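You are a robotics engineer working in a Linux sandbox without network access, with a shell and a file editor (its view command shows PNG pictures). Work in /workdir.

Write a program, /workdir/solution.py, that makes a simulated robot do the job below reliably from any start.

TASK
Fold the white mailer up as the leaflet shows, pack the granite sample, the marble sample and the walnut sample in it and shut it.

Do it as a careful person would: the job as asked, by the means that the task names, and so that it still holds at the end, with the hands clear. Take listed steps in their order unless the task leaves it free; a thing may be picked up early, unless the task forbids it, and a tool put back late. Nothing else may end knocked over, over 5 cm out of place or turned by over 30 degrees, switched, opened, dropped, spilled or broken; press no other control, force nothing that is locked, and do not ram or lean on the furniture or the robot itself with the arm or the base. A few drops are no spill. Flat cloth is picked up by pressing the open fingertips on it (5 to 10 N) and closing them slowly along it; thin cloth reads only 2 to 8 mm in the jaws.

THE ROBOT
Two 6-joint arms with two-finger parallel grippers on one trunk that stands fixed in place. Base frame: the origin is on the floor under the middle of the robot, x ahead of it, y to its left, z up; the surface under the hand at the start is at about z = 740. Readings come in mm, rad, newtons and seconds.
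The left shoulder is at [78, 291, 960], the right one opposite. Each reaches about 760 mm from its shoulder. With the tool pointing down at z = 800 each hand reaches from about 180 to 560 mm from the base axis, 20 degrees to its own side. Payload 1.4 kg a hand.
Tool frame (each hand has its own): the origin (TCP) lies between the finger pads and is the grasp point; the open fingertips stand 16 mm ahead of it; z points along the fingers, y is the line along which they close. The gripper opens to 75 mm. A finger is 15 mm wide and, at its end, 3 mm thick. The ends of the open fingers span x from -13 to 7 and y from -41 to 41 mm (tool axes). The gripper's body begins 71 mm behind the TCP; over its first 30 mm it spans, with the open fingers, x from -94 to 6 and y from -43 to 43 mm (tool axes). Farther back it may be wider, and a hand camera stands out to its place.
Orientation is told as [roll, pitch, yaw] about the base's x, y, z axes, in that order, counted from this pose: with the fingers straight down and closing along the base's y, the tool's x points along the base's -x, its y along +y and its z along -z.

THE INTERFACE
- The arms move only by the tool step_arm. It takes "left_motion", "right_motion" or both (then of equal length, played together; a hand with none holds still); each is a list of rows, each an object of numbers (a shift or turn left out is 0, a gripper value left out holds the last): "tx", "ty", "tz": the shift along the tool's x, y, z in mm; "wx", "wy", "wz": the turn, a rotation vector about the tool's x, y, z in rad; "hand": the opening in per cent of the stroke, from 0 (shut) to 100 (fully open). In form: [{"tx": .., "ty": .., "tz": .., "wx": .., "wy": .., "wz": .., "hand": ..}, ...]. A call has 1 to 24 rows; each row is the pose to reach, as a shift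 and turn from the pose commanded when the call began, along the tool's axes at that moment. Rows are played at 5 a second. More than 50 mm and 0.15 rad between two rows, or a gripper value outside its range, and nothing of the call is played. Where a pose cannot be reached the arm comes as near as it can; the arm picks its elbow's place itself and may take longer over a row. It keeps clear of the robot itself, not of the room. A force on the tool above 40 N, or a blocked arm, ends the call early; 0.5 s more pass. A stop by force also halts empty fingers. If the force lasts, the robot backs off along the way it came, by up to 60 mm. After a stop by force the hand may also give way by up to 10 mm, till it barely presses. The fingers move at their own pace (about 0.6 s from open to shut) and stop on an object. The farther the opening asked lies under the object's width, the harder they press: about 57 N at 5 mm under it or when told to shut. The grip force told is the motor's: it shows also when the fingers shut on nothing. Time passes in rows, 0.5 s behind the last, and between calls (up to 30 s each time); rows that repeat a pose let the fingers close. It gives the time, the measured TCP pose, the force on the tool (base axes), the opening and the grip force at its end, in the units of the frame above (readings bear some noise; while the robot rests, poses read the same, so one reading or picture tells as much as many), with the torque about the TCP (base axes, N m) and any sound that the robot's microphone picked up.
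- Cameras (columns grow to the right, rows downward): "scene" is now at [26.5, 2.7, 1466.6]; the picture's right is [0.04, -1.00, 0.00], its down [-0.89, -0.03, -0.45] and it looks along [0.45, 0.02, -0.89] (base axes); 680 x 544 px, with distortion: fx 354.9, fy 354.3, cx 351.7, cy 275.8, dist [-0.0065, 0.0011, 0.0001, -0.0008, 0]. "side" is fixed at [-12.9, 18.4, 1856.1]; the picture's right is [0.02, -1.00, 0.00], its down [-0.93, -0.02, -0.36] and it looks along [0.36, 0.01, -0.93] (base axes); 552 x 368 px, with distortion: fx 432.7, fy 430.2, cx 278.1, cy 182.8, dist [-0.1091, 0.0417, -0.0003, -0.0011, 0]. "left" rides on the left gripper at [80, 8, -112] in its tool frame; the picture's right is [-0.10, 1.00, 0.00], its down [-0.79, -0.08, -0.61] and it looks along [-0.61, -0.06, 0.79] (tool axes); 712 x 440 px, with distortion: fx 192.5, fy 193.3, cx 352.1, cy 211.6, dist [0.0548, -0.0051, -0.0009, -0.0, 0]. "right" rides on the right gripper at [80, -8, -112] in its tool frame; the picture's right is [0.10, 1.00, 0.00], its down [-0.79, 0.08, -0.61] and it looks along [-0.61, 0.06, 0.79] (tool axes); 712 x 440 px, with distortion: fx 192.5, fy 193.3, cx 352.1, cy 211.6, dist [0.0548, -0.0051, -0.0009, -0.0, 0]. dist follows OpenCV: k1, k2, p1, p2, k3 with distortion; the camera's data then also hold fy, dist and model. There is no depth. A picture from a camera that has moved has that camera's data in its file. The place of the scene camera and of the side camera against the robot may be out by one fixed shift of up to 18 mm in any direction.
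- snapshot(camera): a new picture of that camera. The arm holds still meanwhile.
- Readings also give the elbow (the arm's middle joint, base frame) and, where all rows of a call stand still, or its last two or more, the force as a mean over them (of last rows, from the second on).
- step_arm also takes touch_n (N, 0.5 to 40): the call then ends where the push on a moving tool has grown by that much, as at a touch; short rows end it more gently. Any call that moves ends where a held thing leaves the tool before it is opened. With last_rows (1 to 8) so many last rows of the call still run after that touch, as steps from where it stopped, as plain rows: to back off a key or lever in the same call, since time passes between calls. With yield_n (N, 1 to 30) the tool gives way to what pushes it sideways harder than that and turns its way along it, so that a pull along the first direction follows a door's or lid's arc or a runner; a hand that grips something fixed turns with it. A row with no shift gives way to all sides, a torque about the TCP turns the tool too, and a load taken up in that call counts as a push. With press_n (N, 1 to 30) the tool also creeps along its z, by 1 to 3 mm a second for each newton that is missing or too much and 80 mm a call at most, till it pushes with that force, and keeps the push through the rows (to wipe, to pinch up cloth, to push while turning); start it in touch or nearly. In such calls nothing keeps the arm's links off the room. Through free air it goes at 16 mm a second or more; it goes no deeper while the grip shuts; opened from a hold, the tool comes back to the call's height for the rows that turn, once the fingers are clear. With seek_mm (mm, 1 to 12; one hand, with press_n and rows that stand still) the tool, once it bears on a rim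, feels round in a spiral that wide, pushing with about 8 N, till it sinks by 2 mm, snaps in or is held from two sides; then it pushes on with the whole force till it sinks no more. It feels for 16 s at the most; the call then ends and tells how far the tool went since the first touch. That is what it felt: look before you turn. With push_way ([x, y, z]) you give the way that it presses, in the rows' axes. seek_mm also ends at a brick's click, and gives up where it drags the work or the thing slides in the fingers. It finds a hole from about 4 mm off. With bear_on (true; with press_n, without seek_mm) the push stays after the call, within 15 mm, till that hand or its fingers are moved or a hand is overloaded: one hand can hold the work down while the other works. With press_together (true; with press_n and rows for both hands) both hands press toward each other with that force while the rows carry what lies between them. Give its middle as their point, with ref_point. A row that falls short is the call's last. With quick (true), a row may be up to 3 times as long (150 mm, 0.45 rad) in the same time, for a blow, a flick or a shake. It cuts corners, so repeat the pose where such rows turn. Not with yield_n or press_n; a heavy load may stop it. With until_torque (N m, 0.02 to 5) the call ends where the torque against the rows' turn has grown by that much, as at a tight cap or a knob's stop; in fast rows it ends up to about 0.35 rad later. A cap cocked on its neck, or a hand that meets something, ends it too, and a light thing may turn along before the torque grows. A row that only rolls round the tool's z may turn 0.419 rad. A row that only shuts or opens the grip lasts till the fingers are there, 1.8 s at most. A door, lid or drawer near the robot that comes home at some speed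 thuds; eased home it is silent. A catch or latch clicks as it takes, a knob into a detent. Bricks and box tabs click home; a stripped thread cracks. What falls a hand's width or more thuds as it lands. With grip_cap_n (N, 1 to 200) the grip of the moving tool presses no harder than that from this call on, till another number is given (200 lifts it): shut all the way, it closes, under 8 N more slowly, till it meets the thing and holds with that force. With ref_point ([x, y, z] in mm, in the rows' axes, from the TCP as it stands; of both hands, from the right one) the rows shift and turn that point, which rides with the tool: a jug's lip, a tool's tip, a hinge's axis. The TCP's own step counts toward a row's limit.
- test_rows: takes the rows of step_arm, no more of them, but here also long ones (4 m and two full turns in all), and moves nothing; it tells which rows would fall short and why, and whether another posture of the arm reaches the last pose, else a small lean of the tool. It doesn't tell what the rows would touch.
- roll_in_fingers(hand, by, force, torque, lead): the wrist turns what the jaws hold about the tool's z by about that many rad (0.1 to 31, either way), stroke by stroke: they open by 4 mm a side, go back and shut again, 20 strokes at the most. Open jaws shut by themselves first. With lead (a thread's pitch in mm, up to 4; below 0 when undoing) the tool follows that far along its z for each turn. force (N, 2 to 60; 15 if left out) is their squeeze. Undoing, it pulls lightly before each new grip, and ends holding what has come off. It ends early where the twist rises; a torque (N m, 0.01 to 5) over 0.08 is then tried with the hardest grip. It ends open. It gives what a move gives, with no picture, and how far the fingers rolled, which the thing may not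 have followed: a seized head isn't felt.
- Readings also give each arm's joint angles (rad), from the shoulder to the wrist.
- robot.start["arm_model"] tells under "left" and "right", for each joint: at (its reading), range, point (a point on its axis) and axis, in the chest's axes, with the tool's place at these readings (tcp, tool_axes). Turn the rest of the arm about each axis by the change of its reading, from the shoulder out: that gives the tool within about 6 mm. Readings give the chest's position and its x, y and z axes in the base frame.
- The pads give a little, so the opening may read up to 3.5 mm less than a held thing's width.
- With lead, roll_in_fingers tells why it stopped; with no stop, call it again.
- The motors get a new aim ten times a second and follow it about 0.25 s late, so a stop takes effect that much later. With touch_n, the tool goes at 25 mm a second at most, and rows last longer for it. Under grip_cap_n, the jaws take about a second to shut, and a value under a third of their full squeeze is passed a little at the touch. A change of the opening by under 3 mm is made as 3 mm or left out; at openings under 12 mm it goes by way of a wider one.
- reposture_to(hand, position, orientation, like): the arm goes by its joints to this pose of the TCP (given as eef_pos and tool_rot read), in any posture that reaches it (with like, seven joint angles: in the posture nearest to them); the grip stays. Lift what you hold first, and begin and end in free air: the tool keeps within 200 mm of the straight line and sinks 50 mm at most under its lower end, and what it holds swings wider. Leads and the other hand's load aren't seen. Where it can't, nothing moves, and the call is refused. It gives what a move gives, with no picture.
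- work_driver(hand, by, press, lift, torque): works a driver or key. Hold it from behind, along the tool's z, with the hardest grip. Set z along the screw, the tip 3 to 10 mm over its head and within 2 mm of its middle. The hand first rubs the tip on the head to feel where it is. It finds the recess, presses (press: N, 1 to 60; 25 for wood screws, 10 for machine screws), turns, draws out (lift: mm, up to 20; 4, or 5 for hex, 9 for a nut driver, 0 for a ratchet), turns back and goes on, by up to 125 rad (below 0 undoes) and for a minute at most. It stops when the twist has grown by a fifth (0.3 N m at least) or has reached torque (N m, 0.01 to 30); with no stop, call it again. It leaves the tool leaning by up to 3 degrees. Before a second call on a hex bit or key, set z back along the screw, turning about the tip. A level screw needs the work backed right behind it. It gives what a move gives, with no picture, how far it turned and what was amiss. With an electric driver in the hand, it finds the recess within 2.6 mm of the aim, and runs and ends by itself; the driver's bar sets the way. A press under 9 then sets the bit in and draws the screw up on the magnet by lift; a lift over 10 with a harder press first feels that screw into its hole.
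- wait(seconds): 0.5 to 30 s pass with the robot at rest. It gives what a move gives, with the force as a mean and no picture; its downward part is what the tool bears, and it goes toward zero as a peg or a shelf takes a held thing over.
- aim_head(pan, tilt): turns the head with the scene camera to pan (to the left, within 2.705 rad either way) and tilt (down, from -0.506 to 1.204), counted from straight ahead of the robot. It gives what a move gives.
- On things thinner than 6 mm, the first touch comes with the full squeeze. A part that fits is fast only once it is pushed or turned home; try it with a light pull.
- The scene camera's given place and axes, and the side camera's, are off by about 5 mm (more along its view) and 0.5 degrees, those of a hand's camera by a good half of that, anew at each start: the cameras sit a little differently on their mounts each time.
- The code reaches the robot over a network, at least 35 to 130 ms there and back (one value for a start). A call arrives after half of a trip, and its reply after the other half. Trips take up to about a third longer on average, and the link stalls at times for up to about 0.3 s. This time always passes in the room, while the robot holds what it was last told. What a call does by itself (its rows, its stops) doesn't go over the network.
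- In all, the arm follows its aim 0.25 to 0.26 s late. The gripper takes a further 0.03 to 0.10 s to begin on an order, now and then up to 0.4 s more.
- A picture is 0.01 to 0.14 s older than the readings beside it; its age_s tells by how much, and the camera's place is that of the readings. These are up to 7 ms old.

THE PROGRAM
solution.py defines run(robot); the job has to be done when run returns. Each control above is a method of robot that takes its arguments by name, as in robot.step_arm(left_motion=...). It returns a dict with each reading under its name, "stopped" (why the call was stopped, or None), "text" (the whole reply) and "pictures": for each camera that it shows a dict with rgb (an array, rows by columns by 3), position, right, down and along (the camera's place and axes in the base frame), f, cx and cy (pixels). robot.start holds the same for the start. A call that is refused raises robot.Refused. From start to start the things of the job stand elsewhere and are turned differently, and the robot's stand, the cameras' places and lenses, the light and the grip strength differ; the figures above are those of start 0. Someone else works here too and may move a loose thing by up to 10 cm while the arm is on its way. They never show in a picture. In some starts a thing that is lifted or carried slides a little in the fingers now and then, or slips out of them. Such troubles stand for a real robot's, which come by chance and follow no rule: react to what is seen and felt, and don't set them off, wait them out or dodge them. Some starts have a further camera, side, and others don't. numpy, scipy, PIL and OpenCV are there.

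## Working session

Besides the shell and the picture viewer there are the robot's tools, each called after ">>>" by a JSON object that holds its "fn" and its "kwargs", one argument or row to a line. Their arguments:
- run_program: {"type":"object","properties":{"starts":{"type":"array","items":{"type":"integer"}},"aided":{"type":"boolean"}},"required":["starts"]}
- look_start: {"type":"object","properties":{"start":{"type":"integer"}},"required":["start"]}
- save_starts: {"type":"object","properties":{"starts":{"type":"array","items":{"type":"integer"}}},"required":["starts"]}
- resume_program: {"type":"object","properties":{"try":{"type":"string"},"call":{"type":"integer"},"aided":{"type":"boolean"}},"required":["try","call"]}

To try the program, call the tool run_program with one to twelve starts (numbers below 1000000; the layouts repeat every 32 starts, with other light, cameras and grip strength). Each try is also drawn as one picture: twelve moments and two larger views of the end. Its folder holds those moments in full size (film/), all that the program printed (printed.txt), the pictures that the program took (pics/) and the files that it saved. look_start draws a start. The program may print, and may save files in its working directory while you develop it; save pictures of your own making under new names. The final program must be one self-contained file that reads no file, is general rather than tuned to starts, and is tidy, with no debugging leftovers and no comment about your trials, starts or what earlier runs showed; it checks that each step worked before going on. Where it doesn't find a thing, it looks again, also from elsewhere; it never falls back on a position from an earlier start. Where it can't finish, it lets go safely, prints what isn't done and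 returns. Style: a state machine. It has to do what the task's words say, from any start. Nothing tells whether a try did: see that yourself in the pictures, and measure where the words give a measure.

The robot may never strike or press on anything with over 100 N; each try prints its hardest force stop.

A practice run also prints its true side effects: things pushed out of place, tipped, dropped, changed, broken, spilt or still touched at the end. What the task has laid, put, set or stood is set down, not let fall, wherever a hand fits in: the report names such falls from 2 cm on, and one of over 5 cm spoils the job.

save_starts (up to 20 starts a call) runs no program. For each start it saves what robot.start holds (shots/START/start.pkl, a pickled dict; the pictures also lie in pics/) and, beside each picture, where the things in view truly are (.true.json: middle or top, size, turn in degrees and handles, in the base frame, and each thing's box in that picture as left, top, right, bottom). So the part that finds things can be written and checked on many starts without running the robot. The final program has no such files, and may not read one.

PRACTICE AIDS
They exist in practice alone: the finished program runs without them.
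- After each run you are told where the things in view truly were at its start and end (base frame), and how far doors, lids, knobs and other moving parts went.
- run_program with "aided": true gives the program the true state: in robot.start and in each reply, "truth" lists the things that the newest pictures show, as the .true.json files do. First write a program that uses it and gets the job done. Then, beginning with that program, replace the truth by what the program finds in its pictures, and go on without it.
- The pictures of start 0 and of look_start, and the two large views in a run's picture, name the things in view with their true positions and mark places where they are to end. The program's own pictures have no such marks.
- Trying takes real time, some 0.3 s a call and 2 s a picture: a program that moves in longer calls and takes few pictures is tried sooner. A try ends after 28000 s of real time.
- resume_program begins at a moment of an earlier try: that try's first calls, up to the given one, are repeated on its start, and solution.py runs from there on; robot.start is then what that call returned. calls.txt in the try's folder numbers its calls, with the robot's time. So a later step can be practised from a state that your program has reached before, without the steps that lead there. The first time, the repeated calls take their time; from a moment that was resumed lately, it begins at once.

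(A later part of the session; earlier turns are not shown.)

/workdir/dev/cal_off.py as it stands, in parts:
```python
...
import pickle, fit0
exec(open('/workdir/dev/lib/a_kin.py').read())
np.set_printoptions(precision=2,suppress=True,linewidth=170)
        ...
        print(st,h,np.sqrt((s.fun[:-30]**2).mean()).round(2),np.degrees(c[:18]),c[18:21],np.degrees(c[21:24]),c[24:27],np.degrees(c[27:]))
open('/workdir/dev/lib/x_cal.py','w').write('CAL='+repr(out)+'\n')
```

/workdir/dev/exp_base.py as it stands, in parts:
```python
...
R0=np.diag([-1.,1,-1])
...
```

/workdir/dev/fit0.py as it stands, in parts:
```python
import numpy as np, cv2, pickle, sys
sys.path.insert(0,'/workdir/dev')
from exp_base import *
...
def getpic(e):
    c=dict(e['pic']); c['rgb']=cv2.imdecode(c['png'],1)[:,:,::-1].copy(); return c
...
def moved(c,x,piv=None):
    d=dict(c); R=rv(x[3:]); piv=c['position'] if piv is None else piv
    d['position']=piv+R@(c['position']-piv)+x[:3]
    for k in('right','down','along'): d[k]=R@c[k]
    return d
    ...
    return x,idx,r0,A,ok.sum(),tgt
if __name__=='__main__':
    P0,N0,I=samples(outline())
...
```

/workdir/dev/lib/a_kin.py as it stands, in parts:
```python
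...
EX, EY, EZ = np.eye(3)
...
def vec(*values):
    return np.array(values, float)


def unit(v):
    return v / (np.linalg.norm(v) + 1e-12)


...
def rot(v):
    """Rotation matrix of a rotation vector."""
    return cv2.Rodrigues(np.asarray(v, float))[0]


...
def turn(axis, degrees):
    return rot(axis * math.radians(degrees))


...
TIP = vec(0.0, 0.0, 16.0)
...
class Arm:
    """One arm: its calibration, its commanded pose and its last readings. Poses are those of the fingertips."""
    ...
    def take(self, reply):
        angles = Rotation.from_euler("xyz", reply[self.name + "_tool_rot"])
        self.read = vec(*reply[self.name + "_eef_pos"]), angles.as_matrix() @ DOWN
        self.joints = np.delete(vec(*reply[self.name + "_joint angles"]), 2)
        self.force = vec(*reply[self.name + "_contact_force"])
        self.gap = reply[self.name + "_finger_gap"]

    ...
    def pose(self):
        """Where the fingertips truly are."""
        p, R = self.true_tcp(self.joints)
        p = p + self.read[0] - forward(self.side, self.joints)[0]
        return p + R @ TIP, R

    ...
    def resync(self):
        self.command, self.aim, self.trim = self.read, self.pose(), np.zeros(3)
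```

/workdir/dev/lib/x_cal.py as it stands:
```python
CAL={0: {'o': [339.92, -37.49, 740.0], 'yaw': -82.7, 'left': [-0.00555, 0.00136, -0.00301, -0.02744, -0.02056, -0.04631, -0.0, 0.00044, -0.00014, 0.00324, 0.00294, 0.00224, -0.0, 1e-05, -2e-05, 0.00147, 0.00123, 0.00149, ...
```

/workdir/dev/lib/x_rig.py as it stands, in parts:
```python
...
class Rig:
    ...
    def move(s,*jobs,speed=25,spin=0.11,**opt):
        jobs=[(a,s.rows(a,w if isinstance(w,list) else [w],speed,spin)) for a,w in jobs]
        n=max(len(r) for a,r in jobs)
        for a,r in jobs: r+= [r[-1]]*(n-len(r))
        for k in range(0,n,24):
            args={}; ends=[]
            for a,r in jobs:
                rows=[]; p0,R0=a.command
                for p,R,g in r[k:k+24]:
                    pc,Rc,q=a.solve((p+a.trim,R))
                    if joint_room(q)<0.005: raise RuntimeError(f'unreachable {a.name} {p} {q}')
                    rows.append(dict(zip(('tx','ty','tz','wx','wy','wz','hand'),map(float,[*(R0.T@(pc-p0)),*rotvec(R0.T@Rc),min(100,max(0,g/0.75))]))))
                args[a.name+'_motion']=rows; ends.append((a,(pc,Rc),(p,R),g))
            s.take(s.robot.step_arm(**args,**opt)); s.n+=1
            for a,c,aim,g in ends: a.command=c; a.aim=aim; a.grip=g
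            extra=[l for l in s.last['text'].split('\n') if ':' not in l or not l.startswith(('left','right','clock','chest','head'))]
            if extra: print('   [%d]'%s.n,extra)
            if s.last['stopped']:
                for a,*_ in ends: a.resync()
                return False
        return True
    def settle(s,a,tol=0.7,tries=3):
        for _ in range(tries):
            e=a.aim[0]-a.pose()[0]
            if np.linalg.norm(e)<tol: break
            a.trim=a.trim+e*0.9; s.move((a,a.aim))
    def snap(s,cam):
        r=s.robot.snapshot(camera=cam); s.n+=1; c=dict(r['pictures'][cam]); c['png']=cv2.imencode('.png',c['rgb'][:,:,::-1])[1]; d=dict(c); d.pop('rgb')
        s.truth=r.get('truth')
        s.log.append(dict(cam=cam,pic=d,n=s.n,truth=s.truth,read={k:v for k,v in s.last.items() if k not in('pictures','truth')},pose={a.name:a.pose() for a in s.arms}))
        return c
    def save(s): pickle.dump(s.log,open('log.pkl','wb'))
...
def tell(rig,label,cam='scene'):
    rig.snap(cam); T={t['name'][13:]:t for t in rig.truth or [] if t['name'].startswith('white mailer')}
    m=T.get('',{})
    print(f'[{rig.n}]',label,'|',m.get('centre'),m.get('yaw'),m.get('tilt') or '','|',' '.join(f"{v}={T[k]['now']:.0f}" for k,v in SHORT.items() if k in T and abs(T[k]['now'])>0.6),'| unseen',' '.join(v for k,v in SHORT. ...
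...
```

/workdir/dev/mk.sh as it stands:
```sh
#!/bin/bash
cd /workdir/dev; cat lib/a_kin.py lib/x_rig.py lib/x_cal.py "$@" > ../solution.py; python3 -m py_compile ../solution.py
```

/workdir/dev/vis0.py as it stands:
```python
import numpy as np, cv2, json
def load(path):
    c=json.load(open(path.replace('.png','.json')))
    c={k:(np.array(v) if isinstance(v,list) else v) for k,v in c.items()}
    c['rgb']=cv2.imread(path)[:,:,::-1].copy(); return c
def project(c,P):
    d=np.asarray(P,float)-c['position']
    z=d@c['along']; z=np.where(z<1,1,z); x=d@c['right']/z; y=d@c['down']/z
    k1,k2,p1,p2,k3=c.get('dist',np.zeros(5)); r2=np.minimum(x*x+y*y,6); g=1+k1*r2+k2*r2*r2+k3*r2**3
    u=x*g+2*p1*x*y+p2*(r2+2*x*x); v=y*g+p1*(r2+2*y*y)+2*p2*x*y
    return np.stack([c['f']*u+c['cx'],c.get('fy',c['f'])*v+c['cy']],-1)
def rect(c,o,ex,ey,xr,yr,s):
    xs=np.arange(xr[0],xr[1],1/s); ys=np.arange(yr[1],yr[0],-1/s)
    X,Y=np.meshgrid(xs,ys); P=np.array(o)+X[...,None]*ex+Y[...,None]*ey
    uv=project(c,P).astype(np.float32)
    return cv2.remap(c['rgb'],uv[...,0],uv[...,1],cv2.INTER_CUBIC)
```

View /workdir/runs/006_start0/film.png

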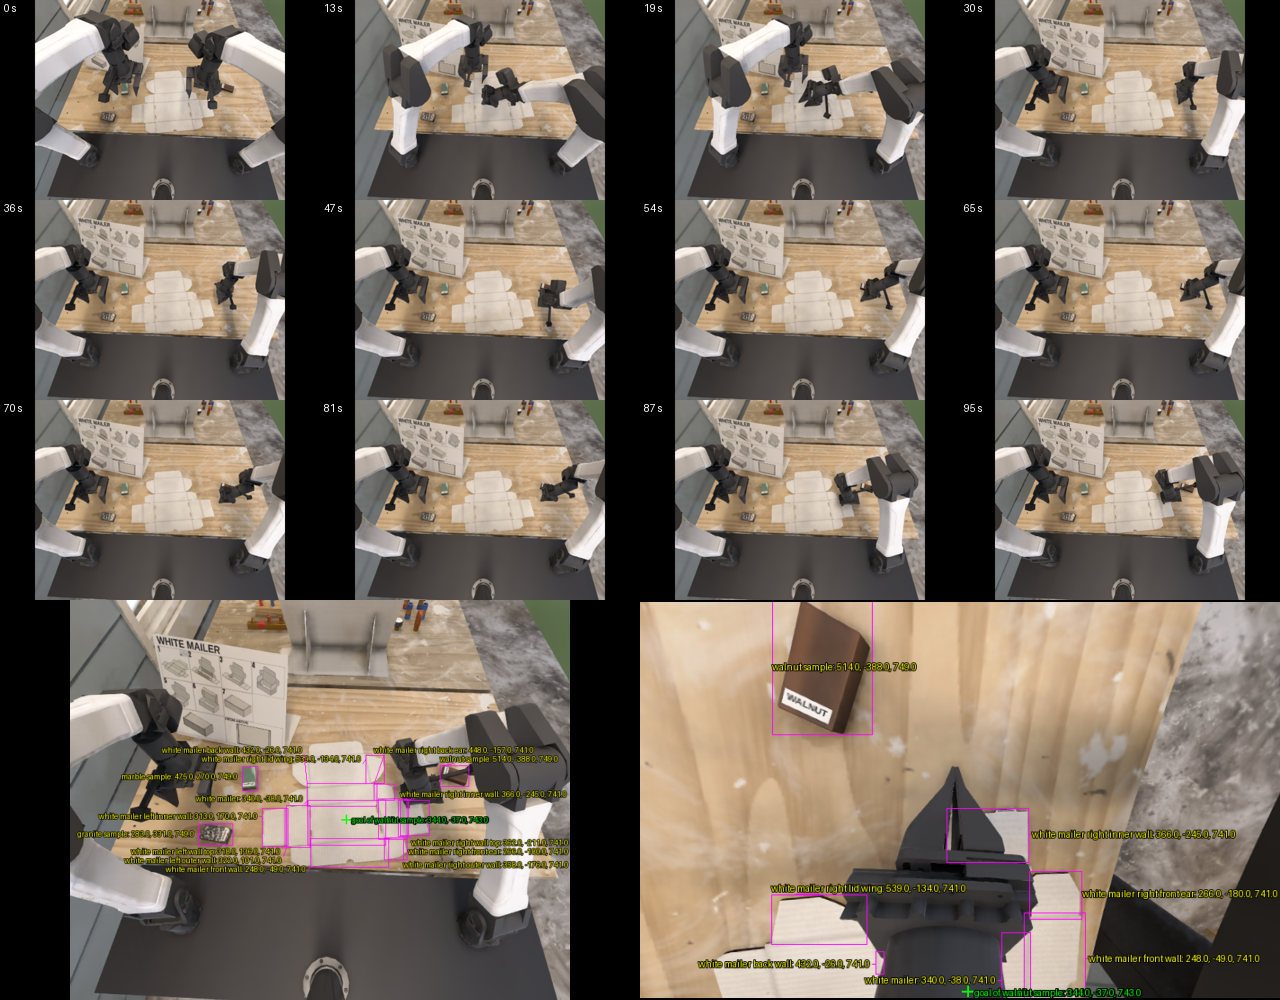

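```bash
cd /workdir; cat > dev/fing.py <<'EOF'
import sys; sys.path.insert(0,'/workdir/dev')
import pickle
from fit0 import getpic, project
exec(open('/workdir/dev/lib/a_kin.py').read()); exec(open('/workdir/dev/lib/x_cal.py').read())
def truecam(e,c):
    a=Arm(e['cam']); a.terms=np.array(c); a.take(e['read']); pic=getpic(e); p0,R0=a.read
    p,R=a.pose(); p=p-R@TIP+R@a.terms[24:27]; R=R@rot(a.terms[27:])
    M=R@R0.T; pic['position']=p+M@(pic['position']-p0)
    for k in('right','down','along'): pic[k]=M@pic[k]
    return pic
if __name__=='__main__':
    log=pickle.load(open('/workdir/runs/006_start0/log.pkl','rb')); out=[]
    for i,ax in ((2,1),(4,0),(6,0)):
        e=log[i]; c=truecam(e,CAL[0]['left']); p,R=e['pose']['right']; p=p-R@TIP
        view=R.T@unit(p-c['position']); print(view)
        ax=0 if abs(view[1])>abs(view[0]) else 1
        s=5; u=np.arange(-100,30,1/s) if ax==0 else np.arange(-65,65,1/s); v=np.arange(-90,30,1/s); U,V=np.meshgrid(u,v)
        uv=project(c,p+U[...,None]*R[:,ax]+V[...,None]*R[:,2]).astype(np.float32)
        im=cv2.remap(c['rgb'],uv[...,0],uv[...,1],cv2.INTER_CUBIC); im=(255*(im/255.)**0.6).astype(np.uint8)
        for x in range(-100,70,10):
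            X=int((x-u[0])*s); cv2.line(im,(X,0),(X,8),(255,0,0)); cv2.putText(im,str(x),(X-10,20),0,0.4,(255,0,0))
            for z in range(-90,30,10): cv2.circle(im,(X,int((z-v[0])*s)),1,(255,0,0),-1); cv2.putText(im,str(z),(0,int((z-v[0])*s)),0,0.4,(255,0,0))
        out.append(im)
    cv2.imwrite('/workdir/view/a.png',np.hstack(out)[:,:,::-1])
EOF
python3 dev/fing.py
```

```text
[ 0.94 -0.11  0.33]
[-0.11 -0.94  0.33]
[-0.1  -0.94  0.33]
```

View /workdir/view/a.png

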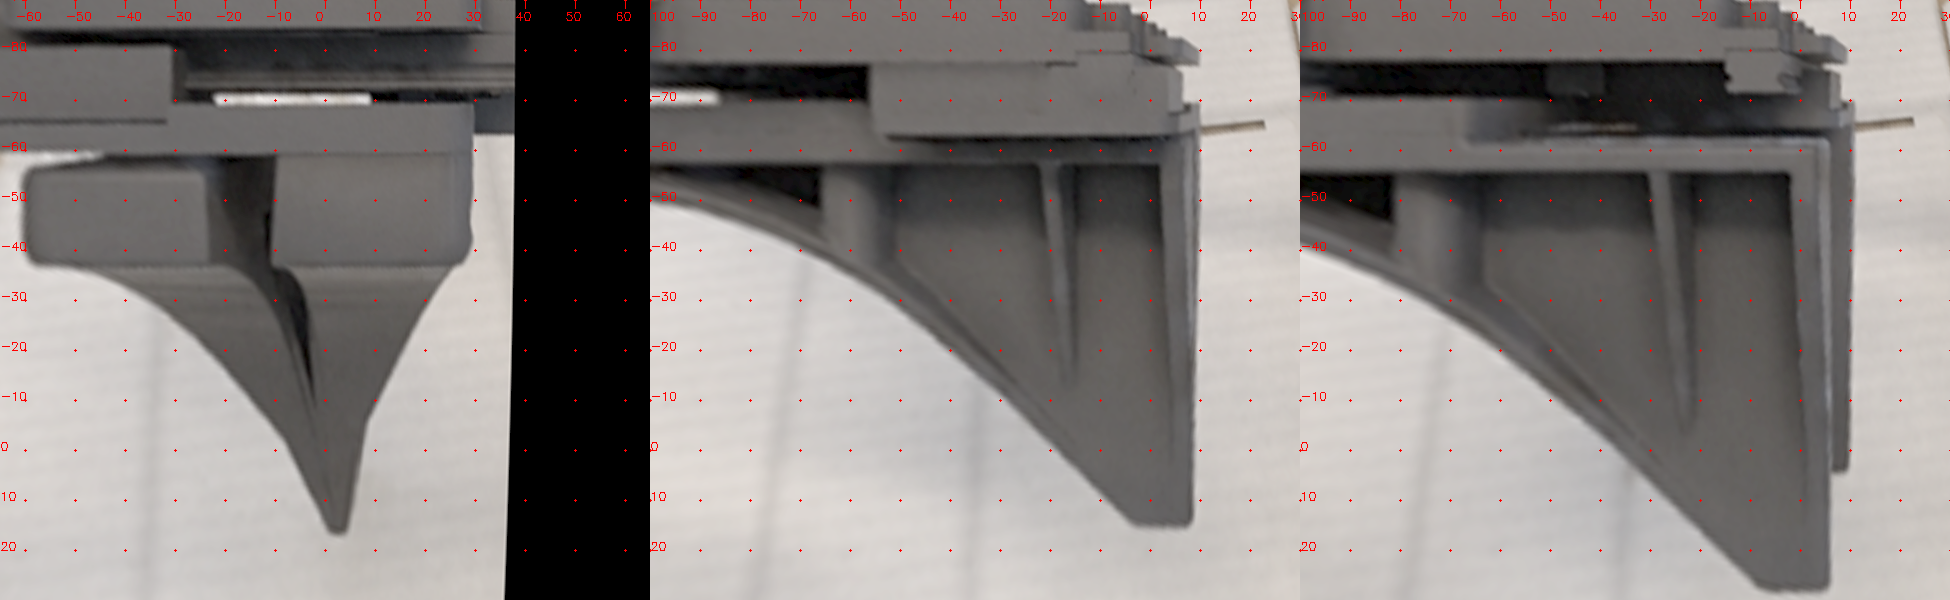

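```bash
cd /workdir
sed -i "s/if ':' not in l or not l.startswith(('left','right','clock','chest','head'))/if ':' not in l or not l.startswith(('left','right','clock','chest','head','stops so'))/" dev/lib/x_rig.py
cat >> dev/lib/x_rig.py <<'EOF'
class Frame:
    def __init__(s,o,yaw): s.o=np.array(o,float); s.M=turn(EZ,yaw)
    def __call__(s,X,Y,Z): return s.o+s.M@vec(X,Y,Z)
    def tool(s,z,x=None,y=None): return s.M@tool(z,x,y)
    def loc(s,p): return s.M.T@(p-s.o)
def sind(a): return math.sin(math.radians(a))
def cosd(a): return math.cos(math.radians(a))
def setup(robot,st):
    rig=Rig(robot); cal=CAL[st]
    for a in rig.arms: a.terms=np.array(cal[a.name]); a.resync()
    return rig,rig.L,rig.R,Frame(cal['o'],cal['yaw'])
EOF
cat > dev/e2.py <<'EOF'
def run(robot):
    rig,L,R,B=setup(robot,0)
    try:
        TL=B.tool([.45,0,-1],x=[0,-1,0]); TR=B.tool([-cosd(50),0,-sind(50)],x=[0,-1,0])
        rig.move((L,(B(-70,0,40),TL,0)),(R,(B(255,0,40),TR,0)))
        rig.move((L,(B(-70,0,-4),TL)),(R,(B(252,0,4),TR)),speed=10); print(L.force)
        rig.settle(R)
        def st(l): tell(rig,f'{l} tip {B.loc(R.pose()[0])} F {B.M.T@R.force}')
        rig.move((R,(B(250,0,0.5),TR))); st('down')
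        rig.move((R,(B(237,0,0.5),TR)),speed=3); st('push'); rig.snap('right')
        rig.move((R,(B(235,0,12),TR)),speed=3); st('lift'); rig.snap('right')
        rig.move((R,(B(225,0,20),TR)),speed=3); st('under'); rig.snap('right')
        arc=lambda r,a:(B(108+r*cosd(a),0,1.5+r*sind(a)),TR)
        rig.move((R,[arc(115,20),arc(115,30)]),speed=8); st('30')
        rig.move((R,[arc(115,20),arc(115,12)]),speed=8); st('back 12')
        rig.move((R,[arc(115,20),arc(115,30),arc(110,45),arc(100,60)]),speed=8); st('60')
        rig.move((R,[arc(105,45),arc(110,30),arc(110,15)]),speed=8); st('back 15')
        rig.move((R,[arc(110,30),arc(105,45),arc(90,60),arc(55,75),arc(50,88)]),speed=8); st('90')
        rig.move((R,[arc(55,75),arc(90,60),arc(110,40),arc(110,15)]),speed=8); st('back 15')
        robot.wait(seconds=20); st('20 s')
        rig.move((R,[arc(110,40),arc(90,60),arc(55,75),arc(50,90),arc(50,110),arc(50,125)]),speed=8); st('125')
        rig.move((R,[arc(50,110),arc(50,90),arc(55,75),arc(90,60),arc(110,40),arc(110,15)]),speed=8); st('back 15')
        robot.wait(seconds=20); st('20 s')
    finally: rig.save()
EOF
dev/mk.sh e2.py
```

```text
(no output)
```

>>> {"fn": "run_program", "kwargs": {
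  "starts": [0],
  "aided": true
}}

```text
start 0: the program ran to its end; ended at 84 s after 36 calls; force stops 0; side effects: sample box is still touched; picture: runs/007_start0/film.png
truly, at the start (base frame, mm): white mailer middle [340.0, -38.0, 741.0], turned -83.0 degrees; granite sample middle [283.0, 331.0, 749.0], turned -8.0 degrees; white mailer inside top [344.0, -37.0, 743.0], turned -83.0 degrees; marble sample middle [475.0, 270.0, 749.0], turned -80.0 degrees; walnut sample middle [514.0, -388.0, 749.0], turned 160.0 degrees; white mailer right front ear middle [266.0, -180.0, 741.0], turned to -0.0 degrees (shut 90.0, open 0.0); white mailer right outer wall middle [358.0, -176.0, 741.0], turned to 0.0 degrees (shut 90.0, open 0.0); white mailer right wall top middle [362.0, -211.0, 741.0], turned to 0.0 degrees (shut 90.0, open 0.0); white mailer front wall middle [248.0, -49.0, 741.0], turned to 0.0 degrees (shut 90.0, open 0.0); white mailer left inner wall middle [313.0, 170.0, 741.0], turned to 0.0 degrees (shut 90.0, open 0.0); white mailer right inner wall middle [366.0, -245.0, 741.0], turned to 0.0 degrees (shut 90.0, open 0.0); white mailer left wall top middle [318.0, 136.0, 741.0], turned to 0.0 degrees (shut 90.0, open 0.0); white mailer left outer wall middle [322.0, 101.0, 741.0], turned to 0.0 degrees (shut 90.0, open 0.0); white mailer right back ear middle [448.0, -157.0, 741.0], turned to 0.0 degrees (shut 90.0, open 0.0); white mailer left front ear middle [232.0, 82.0, 741.0], turned to -0.0 degrees (shut 90.0, open 0.0); white mailer back wall middle [432.0, -26.0, 741.0], turned to -0.0 degrees (shut 90.0, open 0.0)
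truly, at the end (base frame, mm): white mailer middle [338.0, -40.0, 741.0], turned -84.0 degrees; granite sample middle [283.0, 331.0, 749.0], turned -8.0 degrees; white mailer inside top [342.0, -39.0, 743.0], turned -84.0 degrees; marble sample middle [475.0, 270.0, 749.0], turned -80.0 degrees; walnut sample middle [514.0, -388.0, 749.0], turned 160.0 degrees; white mailer right inner wall middle [362.0, -248.0, 742.0], turned to -0.0 degrees (shut 90.0, open 0.0); white mailer right wall top middle [358.0, -214.0, 742.0], turned to -0.0 degrees (shut 90.0, open 0.0); white mailer left outer wall middle [323.0, 99.0, 742.0], turned to 0.1 degrees (shut 90.0, open 0.0); white mailer right outer wall middle [354.0, -179.0, 742.0], turned to 0.0 degrees (shut 90.0, open 0.0); white mailer left wall top middle [319.0, 134.0, 742.0], turned to -0.0 degrees (shut 90.0, open 0.0); white mailer left front ear middle [232.0, 81.0, 742.0], turned to 0.2 degrees (shut 90.0, open 0.0); white mailer left back ear middle [415.0, 102.0, 742.0], turned to 0.1 degrees (shut 90.0, open 0.0); white mailer front wall middle [246.0, -50.0, 742.0], turned to 0.0 degrees (shut 90.0, open 0.0); white mailer back wall middle [431.0, -29.0, 741.0], turned to 0.0 degrees (shut 90.0, open 0.0); white mailer right back ear middle [444.0, -161.0, 742.0], turned to 0.0 degrees (shut 90.0, open 0.0); white mailer left inner wall middle [315.0, 168.0, 742.0], turned to -0.0 degrees (shut 90.0, open 0.0)
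truly, parts that move: white mailer right front ear turns from 90 (shut) to 0 (open) degrees: -0 at the start, -0 to -0 on the way, 0 at the end; white mailer right outer wall turns from 90 (shut) to 0 (open) degrees: 0 at the start, 0 to 0 on the way, 0 at the end; white mailer right wall top turns from 90 (shut) to 0 (open) degrees: 0 at the start, 0 to 0 on the way, -0 at the end; white mailer front wall turns from 90 (shut) to 0 (open) degrees: 0 at the start, 0 to 0 on the way, 0 at the end; white mailer left inner wall turns from 90 (shut) to 0 (open) degrees: 0 at the start, 0 to 0 on the way, -0 at the end; white mailer right inner wall turns from 90 (shut) to 0 (open) degrees: 0 at the start, 0 to 0 on the way, -0 at the end; white mailer left wall top turns from 90 (shut) to 0 (open) degrees: 0 at the start, 0 to 0 on the way, -0 at the end; white mailer left outer wall turns from 90 (shut) to 0 (open) degrees: 0 at the start, 0 to 0.1 on the way, 0.1 at the end
[-2.4  7.8 16.1]
[7] down tip [249.3   0.6   1.3] F [-1.3 -2.2  0.8] | [340.0, -38.0, 741.0] -83.0  |  | unseen LID T rfe lw rw
[9] push tip [241.3   0.1   0.6] F [7.6 2.5 2.1] | [340.0, -38.0, 741.0] -83.0  |  | unseen LID T rfe lw rw
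[12] lift tip [235.8  -0.1  10.2] F [ 1.9  2.7 -1.9] | [340.0, -38.0, 741.0] -83.0  |  | unseen LID T rbe lw rw
[15] under tip [224.1  -0.2  18.9] F [-1.3 -3.3  0.5] | [340.0, -38.0, 741.0] -83.0  |  | unseen LID T rfe lw rw
[18] 30 tip [206.9  -0.1  57.4] F [ 0.9  0.4 -1.4] | [340.0, -39.0, 741.0] -83.0  |  | unseen LID T rbe lw rw
[20] back 12 tip [217.7   0.1  27.6] F [-1.8 -1.9  1.2] | [340.0, -39.0, 741.0] -83.0  |  | unseen LID T rfe lw rw
[22] 60 tip [157.5  -0.8  87.8] F [ 1.4  1.4 -3.7] | [340.0, -39.0, 741.0] -83.0  |  | unseen LID T rbe lw rw
[24] back 15 tip [212.6  -0.2  31.9] F [-2.2 -2.7  1.3] | [340.0, -39.0, 741.0] -83.0  |  | unseen LID T li lw rw
[26] 90 tip [109.2   0.   52.1] F [0.6 0.  1.2] | [340.0, -39.0, 741.0] -83.0  |  | unseen LID T li lw rw
[28] back 15 tip [213.    0.2  30.6] F [-1.7 -2.2  1.7] | [340.0, -39.0, 741.0] -83.0  |  | unseen LID T li lw rw
[29] 20 s tip [213.    0.2  30.6] F [-1.7 -2.2  1.7] | [338.0, -39.0, 741.0] -84.0  |  | unseen LID T rfe lw rw
[31] 125 tip [79.4  0.8 44. ] F [0.2 0.5 1. ] | [338.0, -39.0, 741.0] -84.0  |  | unseen LID T li lw rw
[33] back 15 tip [212.9   0.3  31.5] F [-0.3  0.   2.3] | [338.0, -40.0, 741.0] -84.0  |  | unseen LID T rfe lw rw
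[34] 20 s tip [212.9   0.3  31.5] F [-0.3  0.   2.3] | [338.0, -40.0, 741.0] -84.0  |  | unseen LID T rfe lw rw
```

```bash
cd /workdir; cat > dev/show.py <<'EOF'
import sys,pickle,cv2,numpy as np
# show.py run cam|all [n list] [crop x0,y0,x1,y1] [scale] [cols]
run=sys.argv[1]; log=pickle.load(open(f'/workdir/runs/{run}/log.pkl','rb'))
sel=sys.argv[2].split(','); crop=[int(v) for v in sys.argv[3].split(',')] if len(sys.argv)>3 and sys.argv[3]!='-' else None
sc=float(sys.argv[4]) if len(sys.argv)>4 else 1; cols=int(sys.argv[5]) if len(sys.argv)>5 else 3
ims=[]
for e in log:
    if e['cam'] in sel or str(e['n']) in sel:
        im=cv2.imdecode(e['pic']['png'],1)
        if crop: im=im[crop[1]:crop[3],crop[0]:crop[2]]
        im=cv2.resize(im,None,fx=sc,fy=sc,interpolation=cv2.INTER_CUBIC if sc>1 else cv2.INTER_AREA)
        cv2.putText(im,f"{e['n']} {e['cam']} {e.get('label','')}",(3,14),0,0.5,(0,0,255),1); ims.append(im)
h=max(i.shape[0] for i in ims); w=max(i.shape[1] for i in ims)
ims=[cv2.copyMakeBorder(i,0,h-i.shape[0],0,w-i.shape[1],0) for i in ims]; cols=min(cols,len(ims))
while len(ims)%cols: ims.append(ims[0]*0)
cv2.imwrite('/workdir/view/a.png',np.vstack([np.hstack(ims[i:i+cols]) for i in range(0,len(ims),cols)]))
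EOF
python3 dev/show.py 007_start0 right 290,130,420,240 3.5 3
```

```text
(no output)
```

View /workdir/view/a.png

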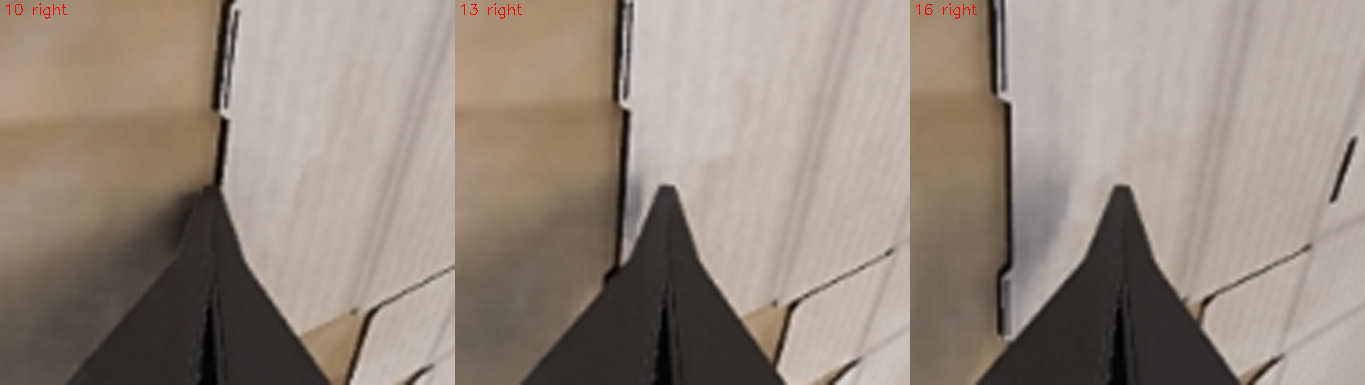

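```bash
cd /workdir; cat > dev/e3.py <<'EOF'
def run(robot):
    rig,L,R,B=setup(robot,0)
    try:
        TL=B.tool([.45,0,-1],x=[0,-1,0])
        rig.move((L,(B(-70,0,40),TL,0)),(R,(B(255,0,60),B.tool([0,0,-1],x=[0,-1,0]),0)))
        rig.move((L,(B(-70,0,-3),TL)),speed=10); print(L.force)
        for g,tilt,press,push in ((0,0,1,4),(0,15,1,4),(50,15,1,4),(50,30,1,4),(50,45,1,4),(50,62,1,4),(50,45,4,6),(50,62,4,6),(50,30,1,2)):
            TR=B.tool([-sind(tilt),0,-cosd(tilt)],x=[0,-1,0])
            sg=np.sign((B.M.T@TR)[0,1]); off=TR[:,1]*sg*g/2
            P=lambda X,Z:(B(X,0,Z)-off,TR,g)
            def st(l): tell(rig,f'{l} tip {B.loc(R.pose()[0]+off)} F {B.M.T@R.force}','right')
            print('variant',g,tilt,press,push)
            rig.move((R,[P(255,40),P(252,5)])); rig.settle(R)
            rig.move((R,[P(249,-press),P(241-push,-press)]),speed=3); print('   push',B.loc(R.pose()[0]+off),B.M.T@R.force)
            rig.move((R,P(240-push,14)),speed=2); st('  lift')
            rig.move((R,P(222,16)),speed=4); st('  under')
            rig.move((R,[P(260,16),P(260,40)]),speed=10)
    finally: rig.save()
EOF
dev/mk.sh e3.py
```

```text
(no output)
```

>>> {"fn": "run_program", "kwargs": {
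  "starts": [0],
  "aided": true
}}

```text
start 0: the program ran to its end; ended at 102 s after 82 calls; force stops 0; side effects: sample box is still touched; picture: runs/008_start0/film.png
truly, at the start (base frame, mm): white mailer middle [340.0, -38.0, 741.0], turned -83.0 degrees; granite sample middle [283.0, 331.0, 749.0], turned -8.0 degrees; white mailer inside top [344.0, -37.0, 743.0], turned -83.0 degrees; marble sample middle [475.0, 270.0, 749.0], turned -80.0 degrees; walnut sample middle [514.0, -388.0, 749.0], turned 160.0 degrees; white mailer right front ear middle [266.0, -180.0, 741.0], turned to -0.0 degrees (shut 90.0, open 0.0); white mailer right outer wall middle [358.0, -176.0, 741.0], turned to 0.0 degrees (shut 90.0, open 0.0); white mailer right wall top middle [362.0, -211.0, 741.0], turned to 0.0 degrees (shut 90.0, open 0.0); white mailer front wall middle [248.0, -49.0, 741.0], turned to 0.0 degrees (shut 90.0, open 0.0); white mailer left inner wall middle [313.0, 170.0, 741.0], turned to 0.0 degrees (shut 90.0, open 0.0); white mailer right inner wall middle [366.0, -245.0, 741.0], turned to 0.0 degrees (shut 90.0, open 0.0); white mailer left wall top middle [318.0, 136.0, 741.0], turned to 0.0 degrees (shut 90.0, open 0.0); white mailer left outer wall middle [322.0, 101.0, 741.0], turned to 0.0 degrees (shut 90.0, open 0.0); white mailer right back ear middle [448.0, -157.0, 741.0], turned to 0.0 degrees (shut 90.0, open 0.0); white mailer left front ear middle [232.0, 82.0, 741.0], turned to -0.0 degrees (shut 90.0, open 0.0); white mailer back wall middle [432.0, -26.0, 741.0], turned to -0.0 degrees (shut 90.0, open 0.0)
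truly, at the end (base frame, mm): white mailer middle [340.0, -36.0, 741.0], turned -82.0 degrees; granite sample middle [283.0, 331.0, 749.0], turned -8.0 degrees; white mailer inside top [344.0, -35.0, 743.0], turned -82.0 degrees; marble sample middle [475.0, 270.0, 749.0], turned -80.0 degrees; walnut sample middle [514.0, -388.0, 749.0], turned 160.0 degrees; white mailer left outer wall middle [321.0, 103.0, 742.0], turned to 0.0 degrees (shut 90.0, open 0.0); white mailer right inner wall middle [367.0, -243.0, 743.0], turned to 0.3 degrees (shut 90.0, open 0.0); white mailer right wall top middle [362.0, -209.0, 742.0], turned to 0.4 degrees (shut 90.0, open 0.0); white mailer left wall top middle [317.0, 137.0, 742.0], turned to -0.0 degrees (shut 90.0, open 0.0); white mailer left front ear middle [231.0, 83.0, 742.0], turned to 0.0 degrees (shut 90.0, open 0.0); white mailer left back ear middle [413.0, 107.0, 742.0], turned to 0.0 degrees (shut 90.0, open 0.0); white mailer front wall middle [248.0, -48.0, 742.0], turned to 0.0 degrees (shut 90.0, open 0.0); white mailer back wall middle [432.0, -24.0, 741.0], turned to 0.0 degrees (shut 90.0, open 0.0); white mailer right outer wall middle [358.0, -175.0, 742.0], turned to 0.7 degrees (shut 90.0, open 0.0); white mailer left inner wall middle [312.0, 171.0, 742.0], turned to -0.0 degrees (shut 90.0, open 0.0); white mailer right front ear middle [266.0, -179.0, 742.0], turned to 0.0 degrees (shut 90.0, open 0.0)
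truly, parts that move: white mailer right front ear turns from 90 (shut) to 0 (open) degrees: -0 at the start, -0 to -0 on the way, 0 at the end; white mailer right outer wall turns from 90 (shut) to 0 (open) degrees: 0 at the start, 0 to 7 on the way, 0.7 at the end; white mailer right wall top turns from 90 (shut) to 0 (open) degrees: 0 at the start, 0 to 5.1 on the way, 0.4 at the end; white mailer front wall turns from 90 (shut) to 0 (open) degrees: 0 at the start, 0 to 0 on the way, 0 at the end; white mailer left inner wall turns from 90 (shut) to 0 (open) degrees: 0 at the start, 0 to 0 on the way, -0 at the end; white mailer right inner wall turns from 90 (shut) to 0 (open) degrees: 0 at the start, 0 to 5.1 on the way, 0.3 at the end; white mailer left wall top turns from 90 (shut) to 0 (open) degrees: 0 at the start, 0 to 0 on the way, -0 at the end; white mailer left outer wall turns from 90 (shut) to 0 (open) degrees: 0 at the start, 0 to 0 on the way, 0 at the end
5 ri=5 | unseen LID T rbe lw rw
variant 0 15 1 4
   push [241.7  -0.5  -0.5] [5.5 3.3 4.1]
[17]   lift tip [241.   -0.7  12.7] F [ 2.9 -0.8 -2.1] | [340.0, -38.0, 741.0] -83.0  | ro=4 rt=2 ri=2 | unseen LID T rbe lw rw
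[19]   under tip [239.8  -0.7  13.2] F [ 8.3  2.6 -0.4] | [340.0, -38.0, 741.0] -83.0  | ro=4 rt=3 ri=3 | unseen LID T rbe lw rw
variant 50 15 1 4
   push [244.7  -0.7  -1.5] [5.3 4.2 4.7]
[27]   lift tip [239.8  -0.7  11.3] F [ 2.1 -0.7 -0.8] | [340.0, -39.0, 741.0] -83.0  | ro=4 rt=2 ri=2 | unseen LID T li lw rw
[29]   under tip [237.8  -0.7  11.5] F [ 6.5  1.5 -1.2] | [340.0, -39.0, 741.0] -83.0  | ro=4 rt=3 ri=2 | unseen LID T li lw rw
variant 50 30 1 4
   push [248.5   0.4  -1.2] [10.1  3.8 11. ]
[34]   lift tip [240.3  -0.3  10.1] F [ 2.8  0.6 -1.7] | [340.0, -39.0, 741.0] -83.0  | ro=3 rt=1 ri=1 | unseen LID T rbe lw rw
[36]   under tip [237.7  -0.3   8.5] F [ 8.7  1.4 -0.2] | [340.0, -39.0, 741.0] -83.0  | ro=3 rt=2 ri=2 | unseen LID T li lw rw
variant 50 45 1 4
   push [241.6   0.3   0.9] [12.7  6.  10.4]
[44]   lift tip [237.8  -0.6  13.2] F [ 3.   3.8 -3.1] | [340.0, -39.0, 741.0] -83.0  | ro=5 rt=2 ri=2 | unseen LID T rbe lw rw
[46]   under tip [226.7   0.   13. ] F [ 4.9  1.3 -1. ] | [340.0, -39.0, 741.0] -83.0  | ro=7 rt=4 ri=4 | unseen LID T li lw rw
variant 50 62 1 4
   push [240.4  -1.    1.6] [11.6  3.1  5.4]
[52]   lift tip [240.1  -1.    7.1] F [ 6.   4.7 -3.7] | [340.0, -40.0, 741.0] -83.0  | ro=1 rt=1 ri=1 | unseen LID T rbe lw rw
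[54]   under tip [234.   -1.3   3. ] F [ 7.8 -2.3  3.7] | [339.0, -36.0, 741.0] -83.0  |  | unseen LID T rbe lw rw
variant 50 45 4 6
   push [247.1  -1.3  -0.7] [14.9  2.1 15.4]
[62]   lift tip [236.2  -0.5  11.2] F [-0.3 -0.1 -1.6] | [339.0, -37.0, 741.0] -83.0  |  | unseen LID T rbe lw rw
[64]   under tip [223.8  -1.1  15.1] F [ 1.9  1.5 -1. ] | [339.0, -37.0, 741.0] -83.0  |  | unseen LID T li lw rw
variant 50 62 4 6
   push [237.5  -1.3   1.4] [9.8 1.7 5.8]
[71]   lift tip [237.2  -0.4   8.2] F [ 5.5  1.7 -2.1] | [339.0, -37.0, 741.0] -83.0  | ro=1 rt=1 ri=1 | unseen LID T rbe lw rw
[73]   under tip [233.7   0.2   2.2] F [12.9  2.5  0.7] | [340.0, -36.0, 741.0] -82.0  |  | unseen LID T rbe lw rw
variant 50 30 1 2
   push [247.9   0.8  -0.9] [ 8.6  3.8 10.7]
[79]   lift tip [239.5   0.1  11.4] F [ 0.3  2.3 -1.2] | [340.0, -36.0, 741.0] -82.0  | ro=1 | unseen LID T rbe lw rw
[81]   under tip [222.3   0.3  14.8] F [ 1.7  3.4 -1. ] | [340.0, -36.0, 741.0] -82.0  | ro=1 | unseen LID T li lw rw
```

```bash
cd /workdir
cat > dev/e4.py <<'EOF'
def run(robot):
    rig,L,R,B=setup(robot,0)
    try:
        TL=B.tool([.45,0,-1],x=[0,-1,0]); T=lambda t:B.tool([-sind(t),0,-cosd(t)],x=[0,-1,0]); TR=T(45)
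        rig.move((L,(B(-70,0,40),TL,0)),(R,(B(255,0,40),T(0),0)))
        rig.move((L,(B(-70,0,-3),TL)),(R,(B(252,0,4),T(0))),speed=10)
        rig.settle(R)
        def st(l): tell(rig,f'{l} tip {B.loc(R.pose()[0])} F {B.M.T@R.force}','right')
        rig.move((R,[(B(250,0,-1),T(0)),(B(237,0,-1),T(0)),(B(235,0,14),T(5)),(B(230,0,28),T(30)),(B(225,0,35),T(45)),(B(205,0,40),T(45))]),speed=3); st('under')
        arc=lambda r,a:(B(108+r*cosd(a),0,1.5+r*sind(a)),TR)
        rig.move((R,[arc(110,8)]),speed=8); st('back 8')
        rig.move((R,[arc(105,30),arc(100,45)]),speed=8); st('45')
        rig.move((R,[arc(105,30),arc(110,8)]),speed=8); st('back 8')
        rig.move((R,[arc(105,30),arc(100,45),arc(90,60),arc(55,75),arc(50,88)]),speed=8); st('90')
        rig.move((R,[arc(55,75),arc(80,50),arc(110,30),arc(110,8)]),speed=8); st('back 8')
        robot.wait(seconds=20); st('20 s')
        rig.move((R,[arc(100,30),arc(80,50),arc(55,75),arc(50,90),arc(50,110),arc(50,125)]),speed=8); st('125')
        rig.move((R,[arc(50,110),arc(50,90),arc(55,70),arc(80,45),arc(110,8)]),speed=8); st('back 8')
        robot.wait(seconds=20); st('20 s')
        rig.move((R,[arc(100,30),arc(80,50),arc(55,75),arc(50,90),arc(50,110),arc(50,125)]),speed=8); st('125')
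        robot.wait(seconds=20); st('20 s')
        rig.move((R,[arc(50,110),arc(50,90),arc(55,70),arc(80,45),arc(110,8)]),speed=8); st('back 8')
        robot.wait(seconds=20); st('20 s')
    finally: rig.save()
EOF
dev/mk.sh e4.py
```

```text
(no output)
```

>>> {"fn": "run_program", "kwargs": {
  "starts": [0],
  "aided": true
}}

```text
start 0: the program ran to its end; ended at 131 s after 32 calls; force stops 0; side effects: sample box is still touched; picture: runs/009_start0/film.png
truly, at the start (base frame, mm): white mailer middle [340.0, -38.0, 741.0], turned -83.0 degrees; granite sample middle [283.0, 331.0, 749.0], turned -8.0 degrees; white mailer inside top [344.0, -37.0, 743.0], turned -83.0 degrees; marble sample middle [475.0, 270.0, 749.0], turned -80.0 degrees; walnut sample middle [514.0, -388.0, 749.0], turned 160.0 degrees; white mailer right front ear middle [266.0, -180.0, 741.0], turned to -0.0 degrees (shut 90.0, open 0.0); white mailer right outer wall middle [358.0, -176.0, 741.0], turned to 0.0 degrees (shut 90.0, open 0.0); white mailer right wall top middle [362.0, -211.0, 741.0], turned to 0.0 degrees (shut 90.0, open 0.0); white mailer front wall middle [248.0, -49.0, 741.0], turned to 0.0 degrees (shut 90.0, open 0.0); white mailer left inner wall middle [313.0, 170.0, 741.0], turned to 0.0 degrees (shut 90.0, open 0.0); white mailer right inner wall middle [366.0, -245.0, 741.0], turned to 0.0 degrees (shut 90.0, open 0.0); white mailer left wall top middle [318.0, 136.0, 741.0], turned to 0.0 degrees (shut 90.0, open 0.0); white mailer left outer wall middle [322.0, 101.0, 741.0], turned to 0.0 degrees (shut 90.0, open 0.0); white mailer right back ear middle [448.0, -157.0, 741.0], turned to 0.0 degrees (shut 90.0, open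 0.0); white mailer left front ear middle [232.0, 82.0, 741.0], turned to -0.0 degrees (shut 90.0, open 0.0); white mailer back wall middle [432.0, -26.0, 741.0], turned to -0.0 degrees (shut 90.0, open 0.0)
truly, at the end (base frame, mm): white mailer middle [340.0, -39.0, 741.0], turned -83.0 degrees; granite sample middle [283.0, 331.0, 749.0], turned -8.0 degrees; white mailer inside top [344.0, -39.0, 743.0], turned -83.0 degrees; marble sample middle [475.0, 270.0, 749.0], turned -80.0 degrees; walnut sample middle [514.0, -388.0, 749.0], turned 160.0 degrees; white mailer left outer wall middle [322.0, 100.0, 742.0], turned to 0.0 degrees (shut 90.0, open 0.0); white mailer left wall top middle [317.0, 134.0, 742.0], turned to -0.0 degrees (shut 90.0, open 0.0); white mailer right wall top middle [356.0, -163.0, 806.0], turned to 11.2 degrees (shut 90.0, open 0.0); white mailer right outer wall middle [355.0, -155.0, 772.0], turned to 75.5 degrees (shut 90.0, open 0.0); white mailer left back ear middle [414.0, 104.0, 742.0], turned to 0.0 degrees (shut 90.0, open 0.0); white mailer left front ear middle [232.0, 80.0, 742.0], turned to 0.0 degrees (shut 90.0, open 0.0); white mailer back wall middle [432.0, -27.0, 741.0], turned to 0.0 degrees (shut 90.0, open 0.0); white mailer front wall middle [248.0, -51.0, 742.0], turned to 0.0 degrees (shut 90.0, open 0.0); white mailer right inner wall middle [355.0, -162.0, 840.0], turned to 5.1 degrees (shut 90.0, open 0.0); white mailer right back ear middle [448.0, -159.0, 742.0], turned to 0.0 degrees (shut 90.0, open 0.0); white mailer right front ear middle [266.0, -182.0, 742.0], turned to 0.0 degrees (shut 90.0, open 0.0)
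truly, parts that move: white mailer right front ear turns from 90 (shut) to 0 (open) degrees: -0 at the start, -0 to -0 on the way, 0 at the end; white mailer right outer wall turns from 90 (shut) to 0 (open) degrees: 0 at the start, 0 to 128.5 on the way, 75.5 at the end; white mailer right wall top turns from 90 (shut) to 0 (open) degrees: 0 at the start, 0 to 27.9 on the way, 11.2 at the end; white mailer front wall turns from 90 (shut) to 0 (open) degrees: 0 at the start, 0 to 0 on the way, 0 at the end; white mailer left inner wall turns from 90 (shut) to 0 (open) degrees: 0 at the start, 0 to 0 on the way, -0 at the end; white mailer right inner wall turns from 90 (shut) to 0 (open) degrees: 0 at the start, 0 to 17.8 on the way, 5.1 at the end; white mailer left wall top turns from 90 (shut) to 0 (open) degrees: 0 at the start, 0 to 0 on the way, -0 at the end; white mailer left outer wall turns from 90 (shut) to 0 (open) degrees: 0 at the start, 0 to 0 on the way, 0 at the end
[6] under tip [212.4   0.5  34.5] F [5.5 0.3 0.9] | [340.0, -38.0, 741.0] -83.0  | ro=1 rt=28 ri=18 | unseen LID T rfe lw rw
[8] back 8 tip [224.4  -0.7  14. ] F [ 6.9 -3.6  4.5] | [340.0, -38.0, 741.0] -83.0  | rt=17 ri=11 | unseen LID T rbe lw rw
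[10] 45 tip [182.2  -0.5  67.1] F [ 1.8 -2.3 -0.7] | [340.0, -38.0, 741.0] -83.0  | ro=30 rt=24 ri=13 | unseen LID T rbe lw rw
[12] back 8 tip [215.2   0.2  16.6] F [-0.8  0.5  0.3] | [340.0, -38.0, 741.0] -83.0  | ro=13 rt=13 ri=6 | unseen LID T li lw rw
[14] 90 tip [109.1   1.1  52.3] F [ 1.7 -0.2  1.5] | [340.0, -38.0, 741.0] -83.0  | ro=93 rt=12 ri=5 | unseen LID T li lw rw
[16] back 8 tip [215.6  -0.1  16. ] F [-0.2  1.   1.3] | [340.0, -38.0, 741.0] -83.0  | ro=44 rt=11 ri=5 | unseen LID T li lw rw
[17] 20 s tip [215.6  -0.1  16. ] F [-0.2  1.   1.3] | [340.0, -38.0, 741.0] -83.0  | ro=44 rt=11 ri=5 | unseen LID T li lw rw
[19] 125 tip [79.8  0.1 41.7] F [ 1.8 -0.1  1.6] | [340.0, -39.0, 741.0] -83.0  | ro=127 rt=11 ri=5 | unseen LID T li lw rw
[21] back 8 tip [215.5   1.   16.6] F [ 0.   2.4 -1. ] | [340.0, -39.0, 741.0] -83.0  | ro=62 rt=11 ri=5 | unseen LID T li lw rw
[22] 20 s tip [215.5   1.   16.6] F [ 0.   2.4 -1. ] | [340.0, -39.0, 741.0] -83.0  | ro=62 rt=11 ri=5 | unseen LID T li lw rw
[24] 125 tip [79.9 -0.  41.6] F [ 2.7  2.6 -0.8] | [340.0, -39.0, 741.0] -83.0  | ro=128 rt=11 ri=5 | unseen LID T li lw rw
[25] 20 s tip [79.9 -0.  41.6] F [ 2.7  2.6 -0.8] | [340.0, -39.0, 741.0] -83.0  | ro=128 rt=11 ri=5 | unseen LID T li lw rw
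[27] back 8 tip [215.7   0.1  16.5] F [-3.3 -3.9  2.2] | [340.0, -39.0, 741.0] -83.0  | ro=76 rt=11 ri=5 | unseen LID T li lw rw
[28] 20 s tip [215.7   0.1  16.5] F [-3.3 -3.9  2.2] | [340.0, -39.0, 741.0] -83.0  | ro=76 rt=11 ri=5 | unseen LID T li lw rw
```

```bash
cd /workdir
cat > dev/tab.py <<'EOF'
import sys; sys.path.insert(0,'/workdir/dev')
from vis0 import *
out=[]
for s in range(22):
    c=load(f'/workdir/shots/{s}/pics/000_side.png')
    im=rect(c,[0,0,740],np.array([0,-1.,0]),np.array([1.,0,0]),(-700,700),(50,1000),0.28)
    for x in range(100,1000,100): cv2.line(im,(0,int((1000-x)*.28)),(im.shape[1],int((1000-x)*.28)),(255,0,0) if x==400 else (0,90,255),1) if x in(200,400,600) else None
    cv2.line(im,(196,0),(196,300),(255,0,0),1); cv2.putText(im,str(s),(3,20),0,0.7,(255,255,0),2); out.append(im)
out+=[out[0]*0]*3
cv2.imwrite('/workdir/view/a.png',np.vstack([np.hstack(out[i:i+5]) for i in range(0,25,5)])[:,:,::-1])
EOF
ls shots/*/pics/000_side.png | wc -l; python3 dev/tab.py
```

```text
22
```

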